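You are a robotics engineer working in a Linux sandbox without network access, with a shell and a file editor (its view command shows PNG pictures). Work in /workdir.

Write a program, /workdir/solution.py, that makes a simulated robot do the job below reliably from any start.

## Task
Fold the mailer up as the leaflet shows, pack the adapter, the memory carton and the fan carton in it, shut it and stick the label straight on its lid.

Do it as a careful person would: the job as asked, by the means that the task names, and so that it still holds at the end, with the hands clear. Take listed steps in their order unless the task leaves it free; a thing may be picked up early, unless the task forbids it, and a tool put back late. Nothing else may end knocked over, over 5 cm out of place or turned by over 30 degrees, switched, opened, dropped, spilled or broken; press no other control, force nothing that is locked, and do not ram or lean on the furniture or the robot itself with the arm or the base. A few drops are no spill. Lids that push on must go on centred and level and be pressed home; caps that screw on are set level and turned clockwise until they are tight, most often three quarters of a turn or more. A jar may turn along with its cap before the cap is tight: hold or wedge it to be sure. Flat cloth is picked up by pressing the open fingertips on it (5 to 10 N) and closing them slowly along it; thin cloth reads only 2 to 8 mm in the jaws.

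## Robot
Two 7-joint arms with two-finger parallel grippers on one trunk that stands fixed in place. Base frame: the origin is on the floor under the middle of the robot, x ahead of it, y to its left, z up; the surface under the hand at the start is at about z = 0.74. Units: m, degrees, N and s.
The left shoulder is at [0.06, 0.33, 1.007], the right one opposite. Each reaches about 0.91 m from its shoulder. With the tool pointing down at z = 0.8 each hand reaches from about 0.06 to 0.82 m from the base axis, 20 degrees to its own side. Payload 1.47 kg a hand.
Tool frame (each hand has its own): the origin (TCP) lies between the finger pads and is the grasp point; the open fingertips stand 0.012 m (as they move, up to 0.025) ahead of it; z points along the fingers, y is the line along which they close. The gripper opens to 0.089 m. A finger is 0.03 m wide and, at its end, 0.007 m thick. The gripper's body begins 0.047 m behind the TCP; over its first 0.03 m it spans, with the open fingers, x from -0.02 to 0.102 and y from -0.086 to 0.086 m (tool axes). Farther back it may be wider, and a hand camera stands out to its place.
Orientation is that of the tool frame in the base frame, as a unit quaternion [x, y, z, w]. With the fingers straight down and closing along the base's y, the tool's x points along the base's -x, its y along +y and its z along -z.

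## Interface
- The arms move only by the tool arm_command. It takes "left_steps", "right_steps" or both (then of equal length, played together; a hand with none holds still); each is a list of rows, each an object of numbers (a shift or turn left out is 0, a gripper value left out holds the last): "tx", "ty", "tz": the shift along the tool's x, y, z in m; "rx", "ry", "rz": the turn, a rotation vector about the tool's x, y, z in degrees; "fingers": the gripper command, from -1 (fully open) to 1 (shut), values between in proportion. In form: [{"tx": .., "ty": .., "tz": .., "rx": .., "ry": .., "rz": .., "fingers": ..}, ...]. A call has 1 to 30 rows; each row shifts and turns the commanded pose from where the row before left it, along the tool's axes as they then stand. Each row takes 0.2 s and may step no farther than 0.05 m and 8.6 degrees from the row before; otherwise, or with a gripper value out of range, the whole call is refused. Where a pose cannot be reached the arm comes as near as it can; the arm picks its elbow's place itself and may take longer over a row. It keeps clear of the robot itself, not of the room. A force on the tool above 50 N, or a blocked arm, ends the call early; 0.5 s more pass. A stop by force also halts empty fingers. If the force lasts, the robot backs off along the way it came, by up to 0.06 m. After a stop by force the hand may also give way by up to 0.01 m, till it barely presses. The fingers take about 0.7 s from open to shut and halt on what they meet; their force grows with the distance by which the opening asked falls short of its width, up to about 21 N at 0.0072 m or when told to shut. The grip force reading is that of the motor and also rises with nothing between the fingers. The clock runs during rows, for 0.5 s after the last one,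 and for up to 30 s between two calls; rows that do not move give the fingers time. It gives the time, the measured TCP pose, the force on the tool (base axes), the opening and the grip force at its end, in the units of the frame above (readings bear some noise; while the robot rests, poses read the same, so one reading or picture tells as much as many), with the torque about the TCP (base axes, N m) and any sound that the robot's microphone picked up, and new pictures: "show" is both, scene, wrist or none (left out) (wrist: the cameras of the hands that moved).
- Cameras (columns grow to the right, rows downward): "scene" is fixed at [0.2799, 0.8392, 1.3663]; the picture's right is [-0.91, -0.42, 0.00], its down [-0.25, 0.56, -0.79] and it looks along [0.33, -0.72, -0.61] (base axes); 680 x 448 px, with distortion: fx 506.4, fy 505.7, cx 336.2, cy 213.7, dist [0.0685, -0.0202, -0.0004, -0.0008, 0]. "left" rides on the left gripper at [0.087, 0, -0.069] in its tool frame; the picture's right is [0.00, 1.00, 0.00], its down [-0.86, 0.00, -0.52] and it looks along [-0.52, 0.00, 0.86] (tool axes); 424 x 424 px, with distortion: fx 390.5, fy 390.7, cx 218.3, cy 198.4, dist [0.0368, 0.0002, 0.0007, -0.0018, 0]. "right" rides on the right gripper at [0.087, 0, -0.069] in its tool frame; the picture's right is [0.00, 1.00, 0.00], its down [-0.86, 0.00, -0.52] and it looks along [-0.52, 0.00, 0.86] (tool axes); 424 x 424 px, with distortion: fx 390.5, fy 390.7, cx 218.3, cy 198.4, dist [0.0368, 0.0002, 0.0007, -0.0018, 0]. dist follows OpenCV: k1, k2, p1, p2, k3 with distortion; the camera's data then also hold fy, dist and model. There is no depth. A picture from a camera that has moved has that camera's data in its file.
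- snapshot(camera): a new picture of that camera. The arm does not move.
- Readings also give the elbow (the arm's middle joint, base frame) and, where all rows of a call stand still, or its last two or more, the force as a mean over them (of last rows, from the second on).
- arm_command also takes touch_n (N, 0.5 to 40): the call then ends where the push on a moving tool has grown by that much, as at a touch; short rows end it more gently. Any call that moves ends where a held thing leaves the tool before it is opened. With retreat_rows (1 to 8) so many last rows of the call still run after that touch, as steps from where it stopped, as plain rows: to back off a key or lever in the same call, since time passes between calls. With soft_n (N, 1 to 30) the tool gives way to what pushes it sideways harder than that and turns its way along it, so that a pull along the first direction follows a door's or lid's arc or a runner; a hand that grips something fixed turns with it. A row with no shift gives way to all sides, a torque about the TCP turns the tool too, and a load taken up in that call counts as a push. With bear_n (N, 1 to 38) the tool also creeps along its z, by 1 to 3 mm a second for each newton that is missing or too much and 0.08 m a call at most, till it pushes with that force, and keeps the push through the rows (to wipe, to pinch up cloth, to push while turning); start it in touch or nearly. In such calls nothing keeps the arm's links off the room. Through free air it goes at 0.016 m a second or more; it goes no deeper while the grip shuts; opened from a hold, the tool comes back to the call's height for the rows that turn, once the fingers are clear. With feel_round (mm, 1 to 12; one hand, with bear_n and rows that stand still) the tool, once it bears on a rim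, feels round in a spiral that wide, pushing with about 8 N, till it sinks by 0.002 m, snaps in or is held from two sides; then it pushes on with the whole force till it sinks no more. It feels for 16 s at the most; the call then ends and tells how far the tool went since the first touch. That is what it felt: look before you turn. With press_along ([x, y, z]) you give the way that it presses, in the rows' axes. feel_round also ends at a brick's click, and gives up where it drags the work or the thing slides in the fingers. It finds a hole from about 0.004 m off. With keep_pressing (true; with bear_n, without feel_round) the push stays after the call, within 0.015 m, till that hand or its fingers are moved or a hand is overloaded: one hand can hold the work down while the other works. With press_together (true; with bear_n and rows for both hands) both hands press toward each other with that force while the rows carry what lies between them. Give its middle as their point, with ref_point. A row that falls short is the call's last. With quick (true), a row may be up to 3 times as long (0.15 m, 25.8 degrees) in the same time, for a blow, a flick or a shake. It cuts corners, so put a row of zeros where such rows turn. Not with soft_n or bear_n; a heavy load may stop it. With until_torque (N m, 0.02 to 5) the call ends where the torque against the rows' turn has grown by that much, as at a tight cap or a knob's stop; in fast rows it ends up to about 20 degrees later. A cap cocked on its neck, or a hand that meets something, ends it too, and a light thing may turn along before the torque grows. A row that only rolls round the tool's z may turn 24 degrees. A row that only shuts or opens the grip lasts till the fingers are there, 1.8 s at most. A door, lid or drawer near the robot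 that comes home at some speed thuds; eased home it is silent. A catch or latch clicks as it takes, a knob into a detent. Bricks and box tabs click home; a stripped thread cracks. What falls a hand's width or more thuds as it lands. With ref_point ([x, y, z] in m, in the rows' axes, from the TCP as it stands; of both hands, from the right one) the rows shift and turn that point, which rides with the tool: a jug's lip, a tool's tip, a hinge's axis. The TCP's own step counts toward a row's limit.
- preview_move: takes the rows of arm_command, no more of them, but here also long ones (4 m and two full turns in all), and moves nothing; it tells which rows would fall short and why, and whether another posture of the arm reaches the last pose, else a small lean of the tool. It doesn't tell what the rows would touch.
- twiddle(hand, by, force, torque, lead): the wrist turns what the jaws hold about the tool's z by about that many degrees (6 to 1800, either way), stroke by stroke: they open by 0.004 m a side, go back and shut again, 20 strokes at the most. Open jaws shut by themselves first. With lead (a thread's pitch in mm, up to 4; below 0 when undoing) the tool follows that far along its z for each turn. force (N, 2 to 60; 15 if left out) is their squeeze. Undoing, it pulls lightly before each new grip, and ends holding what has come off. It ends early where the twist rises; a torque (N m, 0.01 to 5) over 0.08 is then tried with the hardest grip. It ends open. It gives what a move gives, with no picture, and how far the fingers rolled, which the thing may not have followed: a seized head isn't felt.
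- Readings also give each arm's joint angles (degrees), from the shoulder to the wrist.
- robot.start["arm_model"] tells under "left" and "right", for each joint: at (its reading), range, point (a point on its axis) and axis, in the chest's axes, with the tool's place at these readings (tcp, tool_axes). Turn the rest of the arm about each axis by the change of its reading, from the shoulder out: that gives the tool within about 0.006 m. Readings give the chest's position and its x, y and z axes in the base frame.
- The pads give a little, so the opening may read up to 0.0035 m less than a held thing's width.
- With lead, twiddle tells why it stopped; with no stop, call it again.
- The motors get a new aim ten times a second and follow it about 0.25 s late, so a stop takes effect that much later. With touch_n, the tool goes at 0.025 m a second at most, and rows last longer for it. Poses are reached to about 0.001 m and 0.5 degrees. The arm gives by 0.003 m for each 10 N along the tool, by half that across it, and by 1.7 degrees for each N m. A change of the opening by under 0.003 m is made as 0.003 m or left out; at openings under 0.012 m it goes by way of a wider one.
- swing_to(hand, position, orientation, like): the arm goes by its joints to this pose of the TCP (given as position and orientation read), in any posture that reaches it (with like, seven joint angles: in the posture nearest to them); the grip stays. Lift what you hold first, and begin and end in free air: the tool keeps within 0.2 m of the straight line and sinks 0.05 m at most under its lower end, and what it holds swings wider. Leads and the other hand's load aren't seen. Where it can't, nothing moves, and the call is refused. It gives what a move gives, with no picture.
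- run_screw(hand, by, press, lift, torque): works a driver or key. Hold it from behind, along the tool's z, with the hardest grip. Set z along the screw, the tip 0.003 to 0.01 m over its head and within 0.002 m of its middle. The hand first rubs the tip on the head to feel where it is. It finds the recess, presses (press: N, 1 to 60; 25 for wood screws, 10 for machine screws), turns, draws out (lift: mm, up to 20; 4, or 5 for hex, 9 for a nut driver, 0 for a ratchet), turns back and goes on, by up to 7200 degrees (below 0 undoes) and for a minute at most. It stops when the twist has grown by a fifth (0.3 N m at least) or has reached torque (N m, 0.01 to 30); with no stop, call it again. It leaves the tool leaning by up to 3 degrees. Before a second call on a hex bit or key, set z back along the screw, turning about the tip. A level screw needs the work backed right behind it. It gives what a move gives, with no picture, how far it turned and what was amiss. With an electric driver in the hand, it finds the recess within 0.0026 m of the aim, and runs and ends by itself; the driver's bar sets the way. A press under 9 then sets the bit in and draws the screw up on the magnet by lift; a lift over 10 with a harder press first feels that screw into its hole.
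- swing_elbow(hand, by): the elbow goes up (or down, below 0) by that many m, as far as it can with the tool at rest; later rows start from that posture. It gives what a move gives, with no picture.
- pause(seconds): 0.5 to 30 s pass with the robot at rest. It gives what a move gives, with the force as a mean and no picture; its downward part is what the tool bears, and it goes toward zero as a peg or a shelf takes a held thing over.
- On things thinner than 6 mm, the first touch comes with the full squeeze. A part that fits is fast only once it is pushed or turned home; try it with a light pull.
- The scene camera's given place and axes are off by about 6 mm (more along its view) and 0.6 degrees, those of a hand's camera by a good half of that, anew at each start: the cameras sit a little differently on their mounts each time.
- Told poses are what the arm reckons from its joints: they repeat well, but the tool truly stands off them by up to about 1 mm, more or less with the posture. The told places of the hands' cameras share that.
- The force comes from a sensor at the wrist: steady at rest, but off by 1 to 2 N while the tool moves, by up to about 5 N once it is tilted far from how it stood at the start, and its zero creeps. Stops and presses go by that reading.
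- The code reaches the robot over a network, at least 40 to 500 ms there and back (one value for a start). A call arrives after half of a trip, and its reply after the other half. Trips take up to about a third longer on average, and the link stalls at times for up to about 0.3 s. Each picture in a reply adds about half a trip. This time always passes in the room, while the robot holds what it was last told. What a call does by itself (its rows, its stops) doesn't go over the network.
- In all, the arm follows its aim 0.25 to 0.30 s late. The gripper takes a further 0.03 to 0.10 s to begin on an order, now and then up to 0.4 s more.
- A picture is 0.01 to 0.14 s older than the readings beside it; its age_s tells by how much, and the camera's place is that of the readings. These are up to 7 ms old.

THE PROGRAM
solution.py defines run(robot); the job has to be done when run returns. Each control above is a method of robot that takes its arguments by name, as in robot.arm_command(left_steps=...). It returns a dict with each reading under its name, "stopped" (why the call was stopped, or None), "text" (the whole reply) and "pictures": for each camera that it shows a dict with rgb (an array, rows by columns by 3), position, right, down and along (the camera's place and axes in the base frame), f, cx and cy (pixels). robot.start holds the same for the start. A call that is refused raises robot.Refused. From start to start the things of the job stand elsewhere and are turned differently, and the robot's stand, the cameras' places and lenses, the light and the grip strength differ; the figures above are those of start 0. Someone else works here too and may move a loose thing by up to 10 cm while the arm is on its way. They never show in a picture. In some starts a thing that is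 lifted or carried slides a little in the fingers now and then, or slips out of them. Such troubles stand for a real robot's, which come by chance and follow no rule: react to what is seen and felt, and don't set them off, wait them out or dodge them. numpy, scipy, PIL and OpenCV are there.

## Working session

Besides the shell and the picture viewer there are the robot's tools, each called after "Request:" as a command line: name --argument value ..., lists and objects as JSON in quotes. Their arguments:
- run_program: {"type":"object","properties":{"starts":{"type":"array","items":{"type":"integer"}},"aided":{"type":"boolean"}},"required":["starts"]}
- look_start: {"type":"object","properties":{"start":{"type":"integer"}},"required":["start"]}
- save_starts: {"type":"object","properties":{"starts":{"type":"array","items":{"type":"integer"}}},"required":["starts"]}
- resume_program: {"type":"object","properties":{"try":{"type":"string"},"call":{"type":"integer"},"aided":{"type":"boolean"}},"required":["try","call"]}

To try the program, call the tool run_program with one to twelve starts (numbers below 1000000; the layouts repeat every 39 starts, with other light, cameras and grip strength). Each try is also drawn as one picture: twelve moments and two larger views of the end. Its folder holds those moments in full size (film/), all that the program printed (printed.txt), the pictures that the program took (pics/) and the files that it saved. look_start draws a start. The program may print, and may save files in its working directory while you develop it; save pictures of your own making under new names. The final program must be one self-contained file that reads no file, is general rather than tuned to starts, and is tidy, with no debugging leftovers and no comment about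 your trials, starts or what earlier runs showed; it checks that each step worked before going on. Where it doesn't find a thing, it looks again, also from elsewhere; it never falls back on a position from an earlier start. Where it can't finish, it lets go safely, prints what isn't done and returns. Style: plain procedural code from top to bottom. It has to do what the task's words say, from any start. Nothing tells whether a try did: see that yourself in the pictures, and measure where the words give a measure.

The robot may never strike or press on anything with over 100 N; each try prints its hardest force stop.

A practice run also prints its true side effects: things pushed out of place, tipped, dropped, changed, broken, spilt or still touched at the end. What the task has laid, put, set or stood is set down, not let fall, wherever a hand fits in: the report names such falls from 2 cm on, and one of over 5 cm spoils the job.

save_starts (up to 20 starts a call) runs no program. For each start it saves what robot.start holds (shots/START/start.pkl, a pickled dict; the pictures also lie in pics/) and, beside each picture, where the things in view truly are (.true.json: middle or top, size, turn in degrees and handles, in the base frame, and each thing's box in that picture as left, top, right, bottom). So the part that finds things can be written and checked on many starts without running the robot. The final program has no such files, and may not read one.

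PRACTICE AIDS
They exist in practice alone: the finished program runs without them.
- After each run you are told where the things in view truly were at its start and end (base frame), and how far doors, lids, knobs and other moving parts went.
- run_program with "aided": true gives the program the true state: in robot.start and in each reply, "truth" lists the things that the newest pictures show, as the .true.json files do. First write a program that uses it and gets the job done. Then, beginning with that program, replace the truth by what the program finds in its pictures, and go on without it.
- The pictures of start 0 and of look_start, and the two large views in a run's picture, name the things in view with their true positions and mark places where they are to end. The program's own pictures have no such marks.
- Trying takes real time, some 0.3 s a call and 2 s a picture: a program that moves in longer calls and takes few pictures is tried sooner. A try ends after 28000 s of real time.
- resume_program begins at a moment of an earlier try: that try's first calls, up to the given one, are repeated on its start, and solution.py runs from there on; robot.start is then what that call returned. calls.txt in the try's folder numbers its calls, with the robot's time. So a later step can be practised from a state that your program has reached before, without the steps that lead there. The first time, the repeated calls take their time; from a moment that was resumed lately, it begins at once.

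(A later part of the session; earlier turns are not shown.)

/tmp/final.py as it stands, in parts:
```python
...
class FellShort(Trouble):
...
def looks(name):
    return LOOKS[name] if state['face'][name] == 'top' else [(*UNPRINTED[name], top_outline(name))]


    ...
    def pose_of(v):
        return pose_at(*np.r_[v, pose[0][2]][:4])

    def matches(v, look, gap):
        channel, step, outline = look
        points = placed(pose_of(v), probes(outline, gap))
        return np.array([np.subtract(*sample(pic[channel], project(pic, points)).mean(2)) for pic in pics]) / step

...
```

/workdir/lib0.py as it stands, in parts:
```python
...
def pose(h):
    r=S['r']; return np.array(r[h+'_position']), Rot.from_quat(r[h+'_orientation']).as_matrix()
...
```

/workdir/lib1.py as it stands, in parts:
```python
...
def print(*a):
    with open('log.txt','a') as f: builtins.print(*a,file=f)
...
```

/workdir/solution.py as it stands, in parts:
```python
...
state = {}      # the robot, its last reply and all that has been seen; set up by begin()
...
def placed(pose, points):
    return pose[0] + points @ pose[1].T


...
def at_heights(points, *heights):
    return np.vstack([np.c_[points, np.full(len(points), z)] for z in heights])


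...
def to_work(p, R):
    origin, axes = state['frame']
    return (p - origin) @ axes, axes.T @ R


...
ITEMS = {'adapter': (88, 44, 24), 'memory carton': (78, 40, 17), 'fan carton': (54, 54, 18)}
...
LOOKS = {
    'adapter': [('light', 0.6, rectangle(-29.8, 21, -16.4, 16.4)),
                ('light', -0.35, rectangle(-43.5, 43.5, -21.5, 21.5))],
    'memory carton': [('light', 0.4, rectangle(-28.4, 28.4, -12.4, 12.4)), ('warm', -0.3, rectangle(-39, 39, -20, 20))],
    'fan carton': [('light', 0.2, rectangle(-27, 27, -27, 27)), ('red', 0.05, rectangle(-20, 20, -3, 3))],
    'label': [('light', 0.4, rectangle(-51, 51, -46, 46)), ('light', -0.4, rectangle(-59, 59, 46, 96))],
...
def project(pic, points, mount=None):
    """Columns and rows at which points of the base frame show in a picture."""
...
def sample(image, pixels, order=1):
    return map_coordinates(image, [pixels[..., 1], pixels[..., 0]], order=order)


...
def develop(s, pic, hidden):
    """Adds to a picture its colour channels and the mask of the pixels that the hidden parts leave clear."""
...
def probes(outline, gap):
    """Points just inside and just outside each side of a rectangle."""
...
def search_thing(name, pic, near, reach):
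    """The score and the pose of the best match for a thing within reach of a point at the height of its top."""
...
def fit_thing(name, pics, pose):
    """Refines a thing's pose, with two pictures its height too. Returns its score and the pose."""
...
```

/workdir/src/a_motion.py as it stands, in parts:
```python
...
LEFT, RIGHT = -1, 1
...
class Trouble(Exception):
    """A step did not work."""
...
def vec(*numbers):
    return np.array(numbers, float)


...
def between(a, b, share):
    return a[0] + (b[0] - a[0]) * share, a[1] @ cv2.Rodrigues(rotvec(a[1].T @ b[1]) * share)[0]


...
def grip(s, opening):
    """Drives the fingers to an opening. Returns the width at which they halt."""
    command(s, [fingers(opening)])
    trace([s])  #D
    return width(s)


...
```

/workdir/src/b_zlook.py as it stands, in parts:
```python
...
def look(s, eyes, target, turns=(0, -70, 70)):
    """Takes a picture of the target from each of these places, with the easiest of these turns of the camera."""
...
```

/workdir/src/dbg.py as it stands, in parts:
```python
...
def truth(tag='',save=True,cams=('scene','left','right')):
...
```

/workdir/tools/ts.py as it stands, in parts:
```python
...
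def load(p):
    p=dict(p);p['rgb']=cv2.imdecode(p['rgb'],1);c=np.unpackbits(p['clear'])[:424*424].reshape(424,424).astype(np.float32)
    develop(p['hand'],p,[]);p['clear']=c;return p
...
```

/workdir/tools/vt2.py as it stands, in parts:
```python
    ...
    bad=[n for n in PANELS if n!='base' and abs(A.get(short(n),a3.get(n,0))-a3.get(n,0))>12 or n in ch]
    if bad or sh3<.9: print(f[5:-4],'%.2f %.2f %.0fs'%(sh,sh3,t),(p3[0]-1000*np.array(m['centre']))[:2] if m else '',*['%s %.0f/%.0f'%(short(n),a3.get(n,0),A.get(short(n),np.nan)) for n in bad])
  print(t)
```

View /workdir/runs/108_start163/film.png

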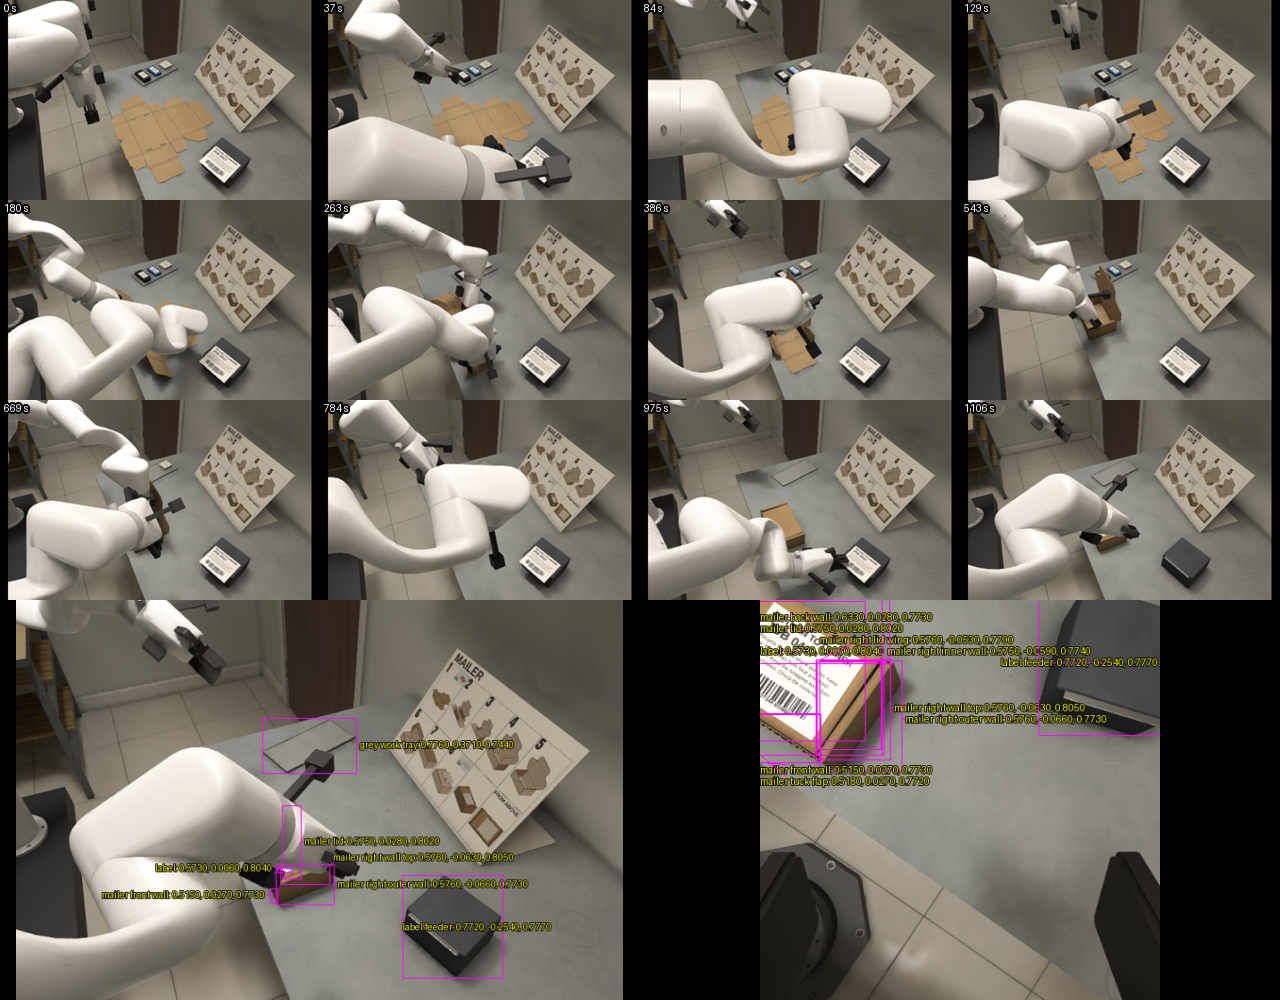

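```bash
cd /workdir && cat src/b_vision.py; ls tools
```

```text
# ---------------------------------------------------------------- The shapes of the mailer and the things

# The blank, panel by panel: the panel it hangs on, the way it extends from its crease, its outline.
PANELS = {
    'base': (None, Y, rectangle(-93.2, 93.2, -59, 59)),
    'front': ('base', -Y, rectangle(-90, 90, -121.5, -59)),
    'back': ('base', Y, rectangle(-90, 90, 59, 121.8)),
    'lid': ('back', Y, rectangle(-82, 82, 121.8, 236.5)),
    'flap': ('lid', Y, [(78, 236.5), (78, 277), (72, 289), (60, 295), (-60, 295), (-72, 289), (-78, 277),
                        (-78, 236.5)]),
}
SIDE_PANELS = (
    ('front ear', 'front', [(90, -62), (146, -62), (146, -104), (121, -118), (90, -118)]),
    ('back ear', 'back', [(90, 62), (146, 62), (146, 104), (121, 118), (90, 118)]),
    ('wing', 'lid', [(82, 125), (102, 131), (118, 143), (130, 158), (136.5, 178), (136.5, 212), (82, 230)]),
    ('outer', 'base', rectangle(93.2, 156.3, -60.5, 60.5)),
    ('top', 'outer', rectangle(156.3, 163.1, -58, 58)),
    ('inner', 'top', rectangle(163.1, 226.8, -57, 57)),
)
PANELS.update({(name, s): (parent if parent in PANELS else (parent, s), s * X, [(s * x, y) for x, y in outline])
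               for s in HAND for name, parent, outline in SIDE_PANELS})
RIMS = {name: at_heights(along_outline(outline, 7), 0, 3) for name, (_, _, outline) in PANELS.items()}

ITEMS = {'adapter': (88, 44, 24), 'memory carton': (78, 40, 17), 'fan carton': (54, 54, 18)}
TRAY_HEIGHT, FEEDER_HEIGHT = 6, 75

# How the things look from above: rectangles, each with the channel that steps at its border and by how much.
LOOKS = {
    'adapter': [('light', 0.6, rectangle(-29.8, 21, -16.4, 16.4)),
                ('light', -0.35, rectangle(-43.5, 43.5, -21.5, 21.5))],
    'memory carton': [('light', 0.4, rectangle(-28.4, 28.4, -12.4, 12.4)), ('warm', -0.3, rectangle(-39, 39, -20, 20))],
    'fan carton': [('light', 0.2, rectangle(-27, 27, -27, 27)), ('red', 0.05, rectangle(-20, 20, -3, 3))],
    'label': [('light', 0.4, rectangle(-51, 51, -46, 46)), ('light', -0.4, rectangle(-59, 59, 46, 96))],
    'stuck label': [('warm', -0.3, rectangle(-51, 51, -46, 46))],
}
UNPRINTED = {'adapter': ('light', -0.35), 'memory carton': ('warm', -0.3), 'fan carton': ('light', 0.2)}


def folded(angles):
    """Points round the edges of each panel when the creases stand at these angles."""
    poses = {None: (np.zeros(3), np.eye(3))}
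    for name, (parent, outward, _) in PANELS.items():
        crease = (RIMS[name] @ outward).min() * outward + 1.5 * Z
        Q = rot(np.cross(outward, Z), angles.get(name, 0))
        poses[name] = placed(poses[parent], crease - Q @ crease), poses[parent][1] @ Q
    return [placed(poses[name], RIMS[name]) for name in PANELS]


def faces(name):
    """The faces of a thing that may be up: one that has been lifted may have tumbled."""
    return ('top', 'bottom', 'side') if name in state['lifted'] else ('top',)


def size(name):
    """Length, width and height of an item as it lies."""
    long, wide, high = ITEMS[name]
    return vec(long, high, wide) if state['face'][name] == 'side' else vec(long, wide, high)


def top_outline(name):
    x, y, _ = size(name) / 2
    return rectangle(-x, x, -y, y)


def looks(name):
    return LOOKS[name] if state['face'][name] == 'top' else [(*UNPRINTED[name], top_outline(name))]


def hand_parts(s):
    """Corner points of a gripper's body and camera, then of its fingers, in the base frame."""
    gap, end = width(s) / 2, -shortening(width(s))
    parts = [at_heights(rectangle(-28, 28, -62, 62), -72, -200), at_heights(rectangle(-55, 105, -25, 25), -92, -146)]
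    for side in (1, -1):
        pad = at_heights(rectangle(-17, 17, side * gap, side * (gap + 14)), end + 1, end - 41)
        knuckle = at_heights(rectangle(-20, 20, side * gap, side * (gap + 50)), end - 61)
        parts += [pad, np.vstack([pad[4:], knuckle])]
    return [placed(measured(s), part) for part in parts]


# ---------------------------------------------------------------- Reading pictures

BROWN, BLUE = 0.29, -0.25   # how much warmer than the grey bench card and the memory carton look, at the least
MATCH = 0.8                 # the score from which a thing counts as found


def project(pic, points, mount=None):
    """Columns and rows at which points of the base frame show in a picture."""
    mount = state['mount'][pic['hand']] if mount is None else mount
    seen = ((points - pic['eye']) @ pic['axes'] - mount[:3]) @ cv2.Rodrigues(np.radians(mount[3:]))[0]
    depth = np.maximum(seen[..., 2], 10)
    x, y = np.clip(seen[..., 0] / depth, -3, 3), np.clip(seen[..., 1] / depth, -3, 3)
    k1, k2, p1, p2, _ = pic['dist']
    r = np.minimum(x * x + y * y, 1)
    gain = 1 + k1 * r + k2 * r * r + 2 * p1 * y + 2 * p2 * x
    return np.stack([pic['f'] * (x * gain + p2 * r) + pic['cx'], pic['fy'] * (y * gain + p1 * r) + pic['cy']], -1)


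def sample(image, pixels, order=1):
    return map_coordinates(image, [pixels[..., 1], pixels[..., 0]], order=order)


def silhouette(pic, parts):
    mask = np.zeros(pic['rgb'].shape[:2], np.uint8)
    for points in parts:
        cv2.fillConvexPoly(mask, cv2.convexHull(np.int32(16 * project(pic, points))), 1, shift=4)
    return mask


def develop(s, pic, hidden):
    """Adds to a picture its colour channels and the mask of the pixels that the hidden parts leave clear."""
    logs = np.log(cv2.GaussianBlur(np.float32(pic['rgb']), (0, 0), 0.7) + 4)
    pic.update(light=logs.mean(2), warm=logs[..., 0] - logs[..., 2], red=logs[..., 0] - logs[..., 1], hand=s,
               eye=1000 * np.array(pic['position']), axes=np.stack([pic['right'], pic['down'], pic['along']], 1))
    pic['clear'] = np.float32(1 - cv2.dilate(silhouette(pic, hidden), np.ones((25, 25))))
    return pic


def tint(pic):
    return pic['warm'] - state['grey'][pic['hand']]


def card_mask(pic):
    mask = cv2.medianBlur(np.uint8(tint(pic) > BROWN), 3)
    return cv2.medianBlur(cv2.morphologyEx(mask, cv2.MORPH_CLOSE, np.ones((3, 3))), 3)


def near_card(pic):
    return cv2.dilate(card_mask(pic), np.ones((9, 9)))


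def signed_distance(mask):
    inside, outside = (cv2.distanceTransform(m, cv2.DIST_L2, 5) for m in (mask, 1 - mask))
    return np.where(mask, 0.5 - np.minimum(inside, 99), np.minimum(outside, 99) - 0.5)


def on_outline(pic, parts):
    """Which points of these parts show in a picture as the border of their silhouette."""
    pixels = project(pic, np.vstack(parts))
    outline = signed_distance(cv2.morphologyEx(silhouette(pic, parts), cv2.MORPH_CLOSE, np.ones((5, 5))))
    return ((sample(outline, pixels) > -1.2) & (sample(pic['clear'], pixels) > 0.99)
            & (pixels.min(1) > 4) & (pixels.max(1) < len(outline) - 5))


def search_mailer(pics, angles, guess, reach, turn, step):
    """The pose near a guess at which the mailer best covers the brown in the pictures."""
    points = np.vstack(folded(angles))[::9]
    xs, ys = (span(-far - step, far, step) for far in reach)
    offsets = np.array([(x, y, 0) for x in xs for y in ys])
    evidence = [cv2.GaussianBlur(pic['clear'] * (near_card(pic) - 0.8), (0, 0), 3) for pic in pics]
    best = (-np.inf, guess)
    for yaw in yaw_of(guess[1]) + span(-turn - step / 2.5, turn, step / 2.5):
        moved = placed((guess[0], rot(Z, yaw)), points) + offsets[:, None]
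        scores = sum(sample(image, project(pic, moved), 0).sum(1) for pic, image in zip(pics, evidence))
        if scores.max() > best[0]:
            best = scores.max(), (guess[0] + offsets[scores.argmax()], rot(Z, yaw))
    return best[1]


def fit_mailer(pics, angles, pose, free=(), calibrate=False):
    """Fits the mailer's outline to the pictures. Returns its pose, its angles and the share of the outline that fits.

    The unknowns are x, y, yaw, the blur of the outline, the free creases and, with calibrate, the cameras' mounts.
    """
    fields = [signed_distance(card_mask(pic)) for pic in pics]
    first = np.r_[pose[0][:2], yaw_of(pose[1]), 0, [angles.get(name, 0) for name in free], np.zeros(12 * calibrate)]
    spread = np.r_[200, 200, 60, 0.1, [25] * len(free), [2, 2, 3, 0.25, 0.25, 0.25] * 2 * calibrate]

    def parts(v):
        return [placed(pose_at(*v[:3]), rim) for rim in folded({**angles, **dict(zip(free, v[4:]))})]

    def mounts(v):
        return {LEFT: v[-12:-6], RIGHT: v[-6:]} if calibrate else state['mount']

    def misses(v, chosen):
        points = np.vstack(parts(v))
        return np.concatenate([sample(field, project(pic, points[k], mounts(v)[pic['hand']])) + v[3]
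                               for pic, field, k in zip(pics, fields, chosen)])

    v, nudges = first.copy(), np.diag(np.minimum(spread / 2, 0.6))
    for tolerance in (20, 20, 12, 8, 5, 3, 2, 2, 1.5, 1.5):
        state['mount'], shape = mounts(v), parts(v)
        chosen = [on_outline(pic, shape) for pic in pics]
        miss = misses(v, chosen)
        if len(miss) < 30:
            return pose, angles, 0
        J = np.stack([(misses(v + d, chosen) - misses(v - d, chosen)) / (2 * d.sum()) for d in nudges], 1)
        weighted = J.T * 0.25 / (1 + (miss / tolerance) ** 2)
        v = v - np.linalg.solve(weighted @ J + np.diag(spread ** -2.0), weighted @ miss + (v - first) / spread ** 2)
    return pose_at(*v[:3]), {**angles, **dict(zip(free, v[4:]))}, np.mean(abs(miss) < 3)


def fit_creases(pics, angles, pose, free):
    """Like fit_mailer, but also hunts down, one by one, the creases that stand far from their supposed angles."""
    evidence = [pic['clear'] * (card_mask(pic) - 0.5) for pic in pics]

    def cover(change):
        shape = [placed(pose, rim) for rim in folded({**angles, **change})]
        return sum((image * silhouette(pic, shape)).sum() for pic, image in zip(pics, evidence))

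    for _ in range(8):
        pose, angles, share = found = fit_mailer(pics, angles, pose, free)
        change = max(({name: angle} for name in list(PANELS)[1:]
                      for angle in [*range(-45, 111, 11), *(angles.get(name, 0) + vec(-5, 5))]), key=cover)
        if cover(change) < cover({}) + (150 if share > 0.9 else 30):
            break
        angles, free = {**angles, **change}, list({**dict.fromkeys(free), **change})
    return found


def find_edge(pics):
    """The pose of the bench's near edge (y points inward), where its grey gives way to the floor, and its score."""
    depths, across = np.arange(200.0, 600, 3), np.arange(-600.0, 600, 15)
    grid = np.array([[(x, y, 0) for x in across] for y in depths])
    maps = [(pic, np.clip(cv2.blur(tint(pic), (5, 5)), 0, 0.2), pic['clear'] * (1 - near_card(pic))) for pic in pics]
    best = (-np.inf, None)
    for yaw in np.arange(-135.0, -45):
        pose, scores = pose_at(0, 0, yaw), 0
        for pic, warm, usable in maps:
            near, far = (project(pic, placed(pose, grid + by * Y)) for by in (-6, 6))
            steps = sample(warm, near, 0) - sample(warm, far, 0)
            scores += (steps * sample(usable, near, 0) * sample(usable, far, 0)).sum(1)
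        if scores.max() > best[0]:
            best = scores.max(), (placed(pose, depths[scores.argmax()] * Y), pose[1])
    return best[1], best[0]


def probes(outline, gap):
    """Points just inside and just outside each side of a rectangle."""
    ends = at_heights(outline, 0)
    sides = np.roll(ends, -1, 0) - ends
    points = ends[:, None] + sides[:, None] * np.linspace(0.1, 0.9, 7)[:, None]
    inward = np.array([np.cross(Z, unit(side)) for side in sides])[:, None]
    return np.stack([points + gap * inward, points - gap * inward])


def search_thing(name, pic, near, reach):
    """The score and the pose of the best match for a thing within reach of a point at the height of its top."""
    cell, border = 2.5, 50
    count = int(reach / cell)
    cells = 2 * count + 1
    steps = np.arange(-count - border, count + border + 1) * cell
    pixels = project(pic, near + np.stack(np.meshgrid(steps, steps, 0, indexing='ij'), -1)[:, :, 0])
    clear = sample(pic['clear'], pixels) > 0.99
    maps = {channel: np.where(clear, sample(pic[channel], pixels), np.nan) for channel, _, _ in looks(name)}
    best = (-np.inf, None)
    for yaw in range(0, 360, 6):
        R, matches = rot(Z, yaw), []
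        for channel, step, outline in looks(name):
            for side in np.rint(probes(outline, 3) @ R.T / cell + border).astype(int).swapaxes(0, 1):
                inside, outside = (sum(maps[channel][i:i + cells, j:j + cells] for i, j, _ in half) for half in side)
                matches.append(np.clip(np.nan_to_num(inside - outside) / (7 * step), -1, 1))
        scores = np.mean(matches, 0)
        i, j = np.unravel_index(scores.argmax(), scores.shape)
        if scores[i, j] > best[0]:
            best = scores[i, j], (near + cell * vec(i - count, j - count, 0), R)
    return best


def colour_fits(name, pic, pose):
    """Whether the ends of an item have its colour: the memory carton's are blue, the others' neither blue nor brown."""
    end = size(name)[0] / 2 - 5
    points = np.array([(x, y, 0) for x in (-end, end) for y in range(-5, 6)])
    warmth = sample(tint(pic), project(pic, placed(pose, points))).mean()
    return warmth < BLUE if name == 'memory carton' else BLUE < warmth < BROWN


def fit_thing(name, pics, pose):
    """Refines a thing's pose, with two pictures its height too. Returns its score and the pose."""
    def pose_of(v):
        return pose_at(*np.r_[v, pose[0][2]][:4])

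    def matches(v, look, gap):
        channel, step, outline = look
        points = placed(pose_of(v), probes(outline, gap))
        return np.array([np.subtract(*sample(pic[channel], project(pic, points)).mean(2)) for pic in pics]) / step

    def cost(v, gaps):
        return -sum(np.arcsinh(2 * matches(v, looks(name)[0], gap)).sum() for gap in gaps)

    v = np.r_[pose[0][:2], yaw_of(pose[1]), pose[0][2]][:3 + (len(pics) > 1)]
    for gaps in ((2, 4), (0.7, 1.5)):
        options = {'initial_simplex': v + 2 * np.eye(len(v) + 1, len(v), -1), 'xatol': 0.05, 'fatol': 0.01}
        v = minimize(cost, v, args=(gaps,), method='Nelder-Mead', options=options).x
    if name in ITEMS and not colour_fits(name, pics[-1], pose_of(v)):
        return 0, pose_of(v)
    # Of two rectangles one side may be lost in shadow; a single one is judged by its worst sides.
    sides = np.clip(np.sort(np.hstack([matches(v, look, 3) for look in looks(name)])), -1, 1)
    return (sides[:, 1:] if len(looks(name)) > 1 else sides[:, :2]).mean(), pose_of(v)


def unclaimed(pic, name):
    """Blanks the things other than this one out of a picture."""
    core = at_heights(rectangle(-30, 30, -15, 15), 0)
    others = [placed(pose, core) for other, pose in state['things'].items() if other != name]
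    return {**pic, 'clear': pic['clear'] * (1 - silhouette(pic, others))}
all.pkl
arms.py
cal.pkl
cloud.py
clutter.py
cr.py
dry.py
edges.json
edges.py
far.py
feas.pkl
feas.py
geo.py
grip.py
ik.pkl
ik2.py
ikfit.py
lay.py
lay2.py
miss.py
mock.py
mont.py
pv.py
q.py
rect.py
s2.py
sheet.py
summ.py
t1.py
t2.py
t3.py
t4.py
tint.py
topv.py
ts.py
vis.py
vt2.py
zero.py
```

```bash
cd /workdir && grep -hE '^c[0-9]+ (label|adapter|memory carton|fan carton) 0\.[5-9]' runs/09[5-9]*/log.txt runs/10*/log.txt -H | tr -s ' ' | sed 's/err.*//;s/runs.//;s/.log.txt//' | awk '{for(i=1;i<=NF;i++) if($i ~ /^0\.[0-9][0-9]$/ && $i<0.93) print}' | cut -c1-100; cat tools/tint.py | head -40
```

```text
095_start59:c359 adapter 0.90 [-49. 1. 30.] 90 
095_start59:c644 label 0.84 [282. 73. 77.] 29 
095_start63:c57 adapter 0.84 [-248. -148. 30.] -149 
095_start63:c90 label 0.73 [354. 86. 77.] 11 
095_start63:c359 adapter 0.87 [-50. -1. 29.] 90 
095_start63:c580 label 0.74 [429. -55. 77.] -9 
095_start70:c90 label 0.84 [305. 193. 77.] 37 
095_start70:c359 adapter 0.92 [-47. 2. 31.] 89 
095_start70:c547 label 0.84 [440. 147. 77.] 26 
095_start70:c579 label 0.82 [439. 146. 77.] 26 
095_start77:c57 adapter 0.78 [-192. 285. 29.] -12 
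095_start77:c362 adapter 0.78 [-291. 273. 29.] -8 
095_start77:c393 adapter 0.92 [-49. -1. 28.] -90 
095_start85:c393 adapter 0.83 [-49. 2. 28.] 90 
095_start85:c439 memory carton 0.50 [-241. -2. 24.] 132 
095_start95:c337 adapter 0.92 [-49. -1. 30.] -90 
099_start117:c474 fan carton 0.57 [ 48. -58. 35.] -169 
099_start122:c57 adapter 0.82 [-361. -5. 31.] 36 
099_start122:c328 adapter 0.82 [-352. 210. 31.] 8 
099_start122:c359 adapter 0.91 [-49. 2. 28.] -90 
099_start123:c337 adapter 0.90 [-48. -0. 32.] -91 
099_start125:c305 adapter 0.84 [-380. 84. 31.] 3 
099_start126:c90 label 0.79 [323. 87. 77.] -44 
099_start126:c337 adapter 0.87 [-48. 1. 26.] 89 
099_start126:c420 fan carton 0.52 [ 52. -57. 60.] -169 
099_start126:c566 label 0.83 [208. 180. 78.] -36 
099_start127:c57 adapter 0.81 [-311. -159. 31.] -156 
099_start128:c90 label 0.84 [203. 218. 78.] -27 
099_start128:c562 label 0.85 [232. 179. 78.] -32 
101_start129:c90 label 0.85 [300. 61. 77.] -39 
101_start129:c454 adapter 0.91 [-48. -0. 28.] 89 
101_start131:c57 adapter 0.83 [-381. -125. 32.] 50 
101_start131:c334 adapter 0.82 [-390. 217. 31.] 15 
101_start131:c365 adapter 0.90 [-48. 1. 30.] -91 
101_start132:c57 adapter 0.57 [-301. 189. 22.] -179 
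101_start132:c72 adapter 0.76 [-299. 110. 30.] -179 
101_start132:c351 adapter 0.76 [-347. -184. 30.] -143 
101_start132:c382 adapter 0.92 [-50. -1. 29.] 89 
101_start132:c424 memory carton 0.72 [-51. -5. 22.] 106 
101_start135:c57 adapter 0.77 [-395. 124. 31.] 19 
101_start135:c312 adapter 0.77 [-345. 280. 31.] 3 
101_start135:c344 adapter 0.89 [-49. 1. 32.] 89 
101_start136:c343 adapter 0.92 [-49. -1. 29.] 89 
101_start138:c342 adapter 0.86 [-49. -0. 29.] 90 
101_start156:c363 adapter 0.90 [-49. 0. 32.] 89 
102_start132:c72 adapter 0.87 [-298. 110. 31.] -179 
102_start132:c375 adapter 0.87 [-348. -183. 31.] -143 
102_start147:c57 adapter 0.88 [-263. 192. 30.] -41 
103_start147:c57 adapter 0.87 [-263. 191. 31.] -41 
103_start147:c317 adapter 0.88 [-296. 222. 30.] -48 
104_start152:c364 adapter 0.59 [-175. -47. 20.] -117 
104_start152:c378 adapter 0.66 [-176. -50. 18.] 63 
104_start152:c414 adapter 0.51 [-174. -46. 21.] 63 
104_start152:c446 adapter 0.50 [-59. -40. 19.] 179 
104_start152:c478 adapter 0.60 [-176. -51. 17.] 63 
105_start160:c57 adapter 0.92 [-300. -52. 30.] 37 
105_start160:c105 label 0.86 [354. 178. 77.] 33 
105_start160:c351 adapter 0.92 [-435. 0. 30.] 19 
105_start160:c616 label 0.86 [255. 2. 77.] 14 
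105_start171:c72 adapter 0.87 [-299. 109. 30.] -179 
105_start171:c381 adapter 0.87 [-345. -184. 29.] -143 
107_start160:c615 label 0.86 [252. 2. 77.] 14 
import glob,pickle
exec(open('solution.py').read())
out={}
for f in sorted(glob.glob('runs/10[1-9]_*/t*.pkl')):
    d=pickle.load(open(f,'rb'));state.clear();state.update(d['state']);name=d['name']
    if name not in ITEMS: continue
    p=d['pics'][0];p['rgb']=cv2.imdecode(p['rgb'],1);p=develop(p['hand'],p,[])
    best=max((fit_thing(name,[p],search_thing(name,p,state['frame'][0]+(3+ITEMS[name][2])*Z+off,70)[1]) for off in (0,)),key=lambda x:x[0])
    pose=best[1];l,w,_=ITEMS[name]
    t=sample(p['warm'],project(p,placed(pose,at_heights(rectangle(-l/2+6,l/2-6,-4,4),0)))).mean()-state['grey'][-1]
    out.setdefault((name,best[0]>.8),[]).append(round(float(t),2))
for k,v in out.items(): print(k,sorted(v))
```

```bash
cd /workdir && cat > tools/sides.py <<'E'
import glob,pickle,sys
exec(open('solution.py').read())
ims=[]
for f in sorted(glob.glob('runs/09[5-9]_*/t*.pkl')+glob.glob('runs/10*/t*.pkl')):
    d=pickle.load(open(f,'rb'));state.clear();state.update(d['state']);name=d['name']
    state['face']=dict.fromkeys(LOOKS,'top')
    if name!=sys.argv[1]: continue
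    p=d['pics'][0];p['rgb']=cv2.imdecode(p['rgb'],1);p=develop(p['hand'],p,[])
    z=815 if name=='label' else 740+6+ITEMS[name][2]
    a=p['axes'][:,2];c=p['eye']+a*(z-p['eye'][2])/a[2]
    if (abs(to_work(c,np.eye(3))[0][:2])<70).all(): continue
    s0,g=search_thing(name,p,c,30);sc,pose=fit_thing(name,[p],g)
    m=np.hstack([np.subtract(*sample(p[ch],project(p,placed(pose,probes(o,3)))).mean(2))/st for ch,st,o in LOOKS[name]])
    print(f[5:],'%.2f %.2f'%(s0,sc),m.round(1))
    if sc<0.97 and len(ims)<8:
        im=p['rgb'][...,::-1].copy()
        for ch,st,o in LOOKS[name]: cv2.polylines(im,[np.int32(project(p,placed(pose,at_heights(o,0))))],True,(0,0,255))
        ims.append(im[62:362,62:362])
if ims: cv2.imwrite('/tmp/a.png',np.hstack(ims[:5]))
E
python3 tools/sides.py label; cp /tmp/a.png /tmp/b.png; python3 tools/sides.py adapter
```

```text
095_start59/t21.pkl 0.97 1.00 [2.1 2.7 2.7 2.2 2.7 1.3 1.2 0.5]
095_start63/t03.pkl 0.33 0.35 [ 0.  -0.   1.2  0.   1.1  0.1  0.3  0. ]
095_start63/t21.pkl 0.84 1.00 [ 1.3  2.3  2.6  2.8  2.6  1.3  1.3 -1.1]
095_start70/t02.pkl 0.81 1.00 [ 1.5  2.5  2.6  2.3  2.6  1.3  1.2 -1.1]
095_start70/t19.pkl 0.82 1.00 [ 1.5  2.6  2.7  2.4  2.7  1.2  1.2 -1. ]
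095_start70/t21.pkl 0.82 0.99 [ 1.5  2.5  2.7  2.3  2.7  1.2  0.9 -1. ]
099_start126/t02.pkl 0.87 1.00 [ 1.5  2.7  2.8  2.4  2.8 -1.2  1.2  1.3]
099_start126/t20.pkl 0.92 1.00 [ 1.5  2.6  2.8  2.5  2.8 -1.3  1.2  1.3]
099_start128/t02.pkl 0.31 0.29 [ 0.   0.   1.2 -0.   1.2 -1.4  0.   0. ]
099_start128/t19.pkl 0.89 1.00 [1.3 2.4 2.6 2.2 2.5 0.  1.1 1.1]
101_start129/t02.pkl 0.27 0.10 [-0.   0.   0.6 -0.   0.2 -0.  -0.  -0.2]
105_start160/t04.pkl 0.94 1.00 [1.5 2.6 2.6 2.3 2.6 0.5 1.5 1.3]
105_start160/t26.pkl 0.95 1.00 [1.5 2.6 2.6 2.3 2.6 0.5 1.5 1.3]
107_start160/t06.pkl 0.93 1.00 [1.5 2.6 2.6 2.3 2.6 0.5 1.5 1.3]
095_start63/t02.pkl 0.45 0.54 [ 0.   1.   1.2  1.  -0.   0.3  0.5  0. ]
095_start77/t02.pkl 0.23 0.23 [-0.1  0.   0.1  0.   0.   0.   1.3  0.5]
095_start77/t10.pkl 0.88 1.00 [ 2.3  2.4  2.6  2.2 -0.6  2.4  2.7  1.9]
099_start122/t02.pkl 0.51 0.36 [ 1.5 -0.1 -0.1  2.2  0.1 -0.3 -0.   0.7]
099_start122/t10.pkl 1.00 1.00 [2.4 2.4 2.5 2.1 0.  2.3 2.6 1.7]
099_start125/t08.pkl 1.00 1.00 [2.6 2.2 2.5 2.3 1.7 2.  2.2 0.7]
099_start127/t02.pkl 0.38 0.48 [ 0.   1.2  0.9  0.7 -0.  -0.2  0.2  0.6]
101_start129/t14.pkl 0.18 0.09 [ 0.1  0.2 -0.  -0.   0.   0.2  0.   0.1]
101_start131/t02.pkl 0.44 0.39 [-0.   1.4  0.  -0.   0.6  3.4  0.1  0. ]
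101_start131/t10.pkl 0.98 1.00 [2.4 2.4 2.2 2.1 0.1 2.4 2.3 1.6]
101_start132/t02.pkl 0.18 0.11 [-0.1 -0.   0.   0.3  0.2 -0.   0.1  0.2]
101_start132/t03.pkl 0.15 0.17 [ 0.   0.  -0.  -0.   0.1  1.2  0.1  0. ]
101_start132/t04.pkl 0.47 0.49 [ 1.3 -0.   0.1  0.2  3.3  0.1  0.9  0.1]
101_start132/t12.pkl 0.96 1.00 [ 2.7  2.2  2.5  1.9  1.7  2.3  2.1 -0.2]
101_start135/t02.pkl 0.40 0.50 [ 0.9  0.9  0.   1.   0.2  0.3 -0.1  0.2]
101_start135/t09.pkl 0.86 1.00 [ 2.4  2.5  2.2  2.1 -0.4  2.3  1.7  1.8]
102_start132/t02.pkl 0.54 0.00 [ 0.6  0.7  0.6  0.5  0.  -0.2  0.2  0.5]
102_start132/t03.pkl 1.00 1.00 [2.9 2.6 2.6 1.8 2.  2.8 2.4 0.9]
102_start132/t12.pkl 0.97 1.00 [2.9 2.6 2.6 1.8 1.9 2.9 2.5 0.9]
102_start142/t02.pkl 0.51 0.48 [ 0.5  0.4  0.   1.3  0.2  3.7 -0.1  0.3]
102_start147/t02.pkl 1.00 1.00 [2.7 2.4 2.7 2.2 1.4 1.8 2.6 2.3]
103_start147/t02.pkl 1.00 1.00 [2.7 2.4 2.7 2.2 1.4 1.7 2.6 2.3]
103_start147/t09.pkl 1.00 1.00 [2.7 2.3 2.6 2.2 1.4 1.7 2.5 2.2]
104_start152/t03.pkl 0.64 0.52 [ 0.1  0.   0.2 -0.   2.1  1.2  3.   0.4]
104_start152/t04.pkl 0.64 0.62 [0.2 0.  0.1 0.  2.9 2.7 2.  2.7]
104_start152/t07.pkl 0.63 0.50 [0.2 0.  0.1 0.  3.  0.3 2.1 0.9]
104_start152/t08.pkl 0.63 0.60 [0.1 0.  0.1 0.  2.9 2.3 2.  2.6]
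104_start152/t11.pkl 0.64 0.62 [ 0.1 -0.   0.3 -0.   2.1  3.1  3.1  3.1]
104_start152/t12.pkl 0.63 0.64 [0.1 0.  0.3 0.  2.1 1.4 3.1 2.2]
105_start160/t02.pkl 1.00 1.00 [2.8 2.2 2.8 2.1 1.1 1.5 2.6 2.4]
105_start160/t12.pkl 1.00 1.00 [2.8 2.3 2.8 2.1 1.2 1.6 2.6 2.4]
105_start171/t02.pkl 0.52 0.00 [ 0.  -0.   1.4  1.   0.5  0.4 -0.   1.5]
105_start171/t03.pkl 1.00 1.00 [2.8 2.6 2.6 1.8 1.6 2.7 2.4 0.8]
105_start171/t12.pkl 1.00 1.00 [2.9 2.7 2.7 1.8 1.5 2.7 2.6 0.9]
```

View /tmp/b.png

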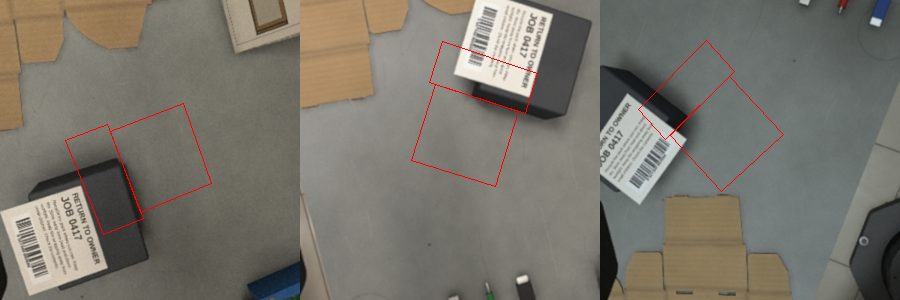

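```bash
cd /workdir && ./ed <<'E'
@b_v
with two pictures its height too. Returns its score and the pose."""
=>
with two pictures its height too. Returns its score in the last picture and the pose."""
@b_v
    sides = np.clip(np.sort(np.hstack([matches(v, look, 3) for look in looks(name)])), -1, 1)
    return (sides[:, 1:] if len(looks(name)) > 1 else sides[:, :2]).mean(), pose_of(v)
=>
    sides = np.clip(np.sort(np.hstack([matches(v, look, 3)[-1] for look in looks(name)])), -1, 1)
    return (sides[1:] if len(looks(name)) > 1 else sides[:2]).mean(), pose_of(v)
E
cat > r2.py <<'E'

_path=path;DROPS={'adapter':vec(-118,-15,98),'memory carton':vec(-45,-12,98),'fan carton':vec(-80,-13,98)}
def path(s,way,*a,laden=False,**k):
    name=laden and len(way)>4 and [n for n in ITEMS if n not in state['packed']][0]
    if name in DROPS:
        t=DROPS.pop(name);_path(s,way[:-2]+[(t,between(way[-3],way[-2],(t[0]-way[-3][0][0])/(way[-2][0][0]-way[-3][0][0]))[1])]);grip(s,ITEMS[name][1]+8)
        raise Trouble('forced drop')
    return _path(s,way,*a,laden=laden,**k)
def bend_lid(s):
    look(LEFT,[vec(0,-25,410)],vec(0,-20,0));truth('packed');raise KeyboardInterrupt
_run=run
def run(robot):
    try: _run(robot)
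    except KeyboardInterrupt: pass
E
python3 - <<'E'
import pickle,glob
d=pickle.load(open('/workdir/runs/103_start152/state300.pkl','rb'));print(d.keys(),d.get('step'),d.get('packed'),d.get('lifted'))
E
./lg 60 108_start164 '=='
```

```text
dict_keys(['frame', 'things', 'lifted', 'packed', 'aim', 'mount', 'angles', 'grey', 'edge', 'step']) 9 [] set()
--- 108_start164
== survey c46
== crease_walls c152 0.6/-0.5/96 0.8/0.2/98
== overbend_back c188 1.0/0.3/93
== fold_side c244 1.5/0.7/95 2.7/-0.0/94 w9.6
== fold_side c302 0.3/-0.2/98 1.0/-0.6/94 w9.6
== pack c344 0.4/-0.2/97
== pack c386 0.5/-0.3/95
== pack c425 0.7/-0.1/95
== bend_lid c465 2.6/0.2/90
== bend_lid c494 1.5/-0.3/99
== shut_lid c521 1.0/0.7/100
== lay_label c566 0.5/0.0/100
== smooth_label c631
```

```bash
cd /workdir && ./mk r2.py 103_start152 300
```

```text
(no output)
```

Request:
resume_program --try "103_start152" --call 300

```text
start 152: the program ran to its end; ended at 1670 s after 659 calls; force stops 1, the hardest at 84 N; side effects: post memory was dropped, not set down; memory carton was let fall 7 cm into its place; fan carton was let fall 3 cm into its place; picture: runs/109_start152/film.png
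truly, at the start (base frame, m): mailer middle [0.515, -0.001, 0.741], turned -88.0 degrees; adapter middle [0.61, 0.336, 0.758], turned -87.0 degrees; mailer inside top [0.519, -0.001, 0.743], turned -88.0 degrees; memory carton middle [0.534, 0.331, 0.754], turned -87.0 degrees; fan carton middle [0.453, 0.327, 0.755], turned -87.0 degrees; label middle [0.628, -0.253, 0.815], turned -58.0 degrees; mailer right front ear middle [0.429, -0.119, 0.741], turned to -0.0 degrees (shut 90.0, open 0.0); grey work tray middle [0.528, 0.331, 0.744], turned -87.0 degrees; mailer front wall middle [0.425, -0.003, 0.741], turned to 0.0 degrees (shut 90.0, open 0.0); mailer right outer wall middle [0.518, -0.126, 0.741], turned to -0.0 degrees (shut 90.0, open 0.0); mailer right wall top middle [0.52, -0.16, 0.741], turned to 0.0 degrees (shut 90.0, open 0.0); mailer right inner wall middle [0.521, -0.195, 0.741], turned to 0.0 degrees (shut 90.0, open 0.0); mailer right back ear middle [0.607, -0.114, 0.741], turned to 0.0 degrees (shut 90.0, open 0.0); mailer back wall middle [0.605, 0.002, 0.741], turned to -0.0 degrees (shut 90.0, open 0.0); mailer left front ear middle [0.422, 0.113, 0.741], turned to -0.0 degrees (shut 90.0, open 0.0); mailer left outer wall middle [0.511, 0.124, 0.741], turned to -0.0 degrees (shut 90.0, open 0.0)
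truly, at the end (base frame, m): mailer middle [0.506, 0.019, 0.741], turned -88.0 degrees; adapter middle [0.505, 0.068, 0.755], turned -179.0 degrees; mailer inside top [0.51, 0.019, 0.743], turned -88.0 degrees; memory carton middle [0.494, 0.063, 0.775], turned 8.0 degrees; fan carton middle [0.495, 0.083, 0.804], turned -178.0 degrees; label middle [0.628, -0.253, 0.815], turned -58.0 degrees; mailer tuck flap middle [0.565, 0.021, 0.947], turned to 0.9 degrees (shut 90.0, open 0.0); mailer right lid wing middle [0.568, -0.084, 0.863], turned to 0.1 degrees (shut 90.0, open 0.0); mailer left lid wing middle [0.562, 0.126, 0.863], turned to 0.8 degrees (shut 90.0, open 0.0); mailer right wall top middle [0.508, -0.071, 0.805], turned to 89.6 degrees (shut 90.0, open 0.0); mailer lid middle [0.565, 0.021, 0.862], turned to 0.3 degrees (shut 90.0, open 0.0); mailer right outer wall middle [0.508, -0.074, 0.773], turned to 89.6 degrees (shut 90.0, open 0.0); mailer right front ear middle [0.475, -0.072, 0.772], turned to 89.5 degrees (shut 90.0, open 0.0); mailer right inner wall middle [0.508, -0.067, 0.774], turned to 89.8 degrees (shut 90.0, open 0.0); mailer right back ear middle [0.541, -0.07, 0.772], turned to 89.5 degrees (shut 90.0, open 0.0); mailer left wall top middle [0.503, 0.109, 0.804], turned to 93.4 degrees (shut 90.0, open 0.0)
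truly, parts that move: mailer right front ear turns from 90 (shut) to 0 (open) degrees: -0 at the start, -1.5 to 156.4 on the way, 89.5 at the end; mailer front wall turns from 90 (shut) to 0 (open) degrees: 0 at the start, 0 to 124.6 on the way, 90 at the end; mailer right outer wall turns from 90 (shut) to 0 (open) degrees: -0 at the start, -0.3 to 90.4 on the way, 89.6 at the end; mailer right wall top turns from 90 (shut) to 0 (open) degrees: 0 at the start, -0.1 to 99.4 on the way, 89.6 at the end; mailer right inner wall turns from 90 (shut) to 0 (open) degrees: 0 at the start, 0 to 109.3 on the way, 89.8 at the end; mailer right back ear turns from 90 (shut) to 0 (open) degrees: 0 at the start, -69.3 to 157.8 on the way, 89.5 at the end; mailer back wall turns from 90 (shut) to 0 (open) degrees: -0 at the start, -0 to 159.9 on the way, 89.5 at the end; mailer left front ear turns from 90 (shut) to 0 (open) degrees: -0 at the start, -1.5 to 156.6 on the way, 89.5 at the end
Stopped: the fan carton was not found. Not done: pack the fan carton; shut the lid; stick the label on.
```

```bash
cd /workdir && ./lg 70 109; ls runs/109*/*.png
```

```text
--- 109_start152
c362 adapter 0.30 [-193 -43 18] 83 err [0 0 0] 0.0
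c376 adapter 0.32 [-194 -43 19] 83 err [0 0 0] 0.0
c390 adapter 0.58 [-192 -30 25] 83 err [0 0 0] 0.0
c400 adapter bottom 1.00 [-190 -32 18] 83 err [0 0 0] 0.0
c424 box [506 19] -88.5 sh0.97 
c431 adapter 0.00 [-51 5 22] 89 err [0 0 0] 0.0
c431 adapter bottom 1.00 [-48 0 21] 90 err [0 0 0] 0.0
== pack c431 0.7/-0.1/98
TROUBLE c452 forced drop pack bring path 0.2/-0.1/98
 # 2 trouble 
c467 box [506 19] -88.4 sh0.98 BW=90/ FW=90/ 
c474 memory carton 1.00 [-44 -11 46] 96 err [0 0 0] 0.0
== pack c474
TROUBLE c494 forced drop pack bring path 0.3/-0.1/98
 # 3 trouble 
c509 box [506 19] -88.5 sh0.95 BW=90/ FW=90/ 
c516 fan carton 0.00 [39 -58 21] -170 err [0 0 0] 0.0
c516 fan carton bottom 0.50 [-54 -31 18] 93 err [0 0 0] 0.0
c516 fan carton side 0.00 [15 -40 67] 167 err [0 0 0] 0.0
c530 fan carton 0.67 [-223 351 29] -34 err [0 0 0] 0.0
c540 fan carton 0.00 [-214 364 22] 36 err [0 0 0] 0.0
c558 fan carton 0.65 [-113 62 41] 17 err [0 0 0] 0.0
c568 fan carton bottom -0.12 [-149 -193 23] 155 err [0 0 0] 0.0
c578 fan carton bottom 0.40 [-191 317 34] 66 err [0 0 0] 0.0
enter -1 cost 7.9 [26 6 -19 129 -4 -16 3]
c588 fan carton bottom -0.00 [-196 377 18] 122 err [0 0 0] 0.0
c598 fan carton bottom -0.07 [-226 -174 25] -80 err [0 0 0] 0.0
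c616 fan carton side 0.46 [-231 -213 64] 124 err [0 0 0] 0.0
c627 fan carton side 0.77 [-280 302 56] 118 err [0 0 0] 0.0
c638 fan carton side 0.95 [-268 356 48] -94 err [0 0 0] 0.0
c649 fan carton side 0.02 [-246 -186 74] -170 err [0 0 0] 0.0
c660 fan carton side 0.09 [-606 219 67] -16 err [0 0 0] 0.0
TROUBLE c664 the fan carton was not found pack within_reach find_thing
 # 4 trouble 
c675 box [506 19] -88.4 sh0.94 BW=90/ FW=90/ 
c682 fan carton 0.00 [0 -59 18] -170 err [0 0 0] 0.0
c682 fan carton bottom 0.45 [-53 -31 17] 92 err [0 0 0] 0.0
c682 fan carton side 0.00 [17 -42 58] 170 err [0 0 0] 0.0
c692 fan carton 0.67 [-223 351 30] 147 err [0 0 0] 0.0
c703 fan carton 0.00 [-215 370 24] -171 err [0 0 0] 0.0
c721 fan carton 0.07 [-110 73 24] -167 err [0 0 0] 0.0
c731 fan carton bottom 0.36 [-190 318 30] 154 err [0 0 0] 0.0
enter -1 cost 7.9 [26 6 -19 129 -4 -16 3]
c741 fan carton bottom -0.01 [-195 378 18] -58 err [0 0 0] 0.0
c751 fan carton bottom -0.02 [-229 -177 31] -73 err [0 0 0] 0.0
c770 fan carton side 0.67 [-280 347 73] 127 err [0 0 0] 0.0
c781 fan carton side 0.99 [-267 355 50] -94 err [0 0 0] 0.0
 STOP c783 stopped in row 7 (left hand): the force on the tool passed its limit at 84 N (the readings are from after the stop); the commanded pose is now the measured one
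TROUBLE c783 a hand met something pack within_reach rake enter go path path
 # 5 trouble 
c798 box [506 19] -88.4 sh0.94 BW=90/ FW=90/ 
c805 fan carton 0.00 [-51 -54 19] -175 err [0 0 0] 0.0
c805 fan carton bottom 0.48 [-54 -26 24] 101 err [0 0 0] 0.0
c805 fan carton side 0.00 [17 -40 61] 165 err [0 0 0] 0.0
c816 fan carton 0.00 [-251 399 27] -172 err [0 0 0] 0.0
c831 fan carton 0.67 [-243 395 34] -162 err [0 0 0] 0.0
c849 fan carton 0.73 [-30 -56 26] 166 err [0 0 0] 0.0
enter -1 cost 6.6 [24 9 -19 125 -11 -16 10]
c859 fan carton bottom 0.00 [-205 404 16] -123 err [0 0 0] 0.0
c869 fan carton bottom 0.41 [-173 355 23] -164 err [0 0 0] 0.0
c879 fan carton bottom 0.38 [-204 452 27] 174 err [0 0 0] 0.0
c889 fan carton bottom 0.06 [-233 -187 18] -63 err [0 0 0] 0.0
c908 fan carton side 0.70 [-278 380 73] 124 err [0 0 0] 0.0
c919 fan carton side 0.66 [-262 330 46] 161 err [0 0 0] 0.0
c930 fan carton side 0.80 [-277 393 67] 133 err [0 0 0] 0.0
c941 fan carton side 0.06 [-247 -189 74] -169 err [0 0 0] 0.0
c952 fan carton side -0.05 [-606 253 67] -160 err [0 0 0] 0.0
TROUBLE c956 the fan carton was not found pack within_reach find_thing
 # 6 trouble 
GAVE UP
runs/109_start152/film.png
runs/109_start152/s01_trouble.png
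runs/109_start152/s02_trouble.png
runs/109_start152/s03_trouble.png
runs/109_start152/s04_trouble.png
runs/109_start152/s05_trouble.png
runs/109_start152/s06_trouble.png
```

```bash
cd /workdir/runs/109* && python3 -c "
import cv2,numpy as np
cv2.imwrite('/tmp/a.png',np.vstack([cv2.imread('s03_trouble.png'),cv2.imread('s05_trouble.png')]))"
```

```text
(no output)
```

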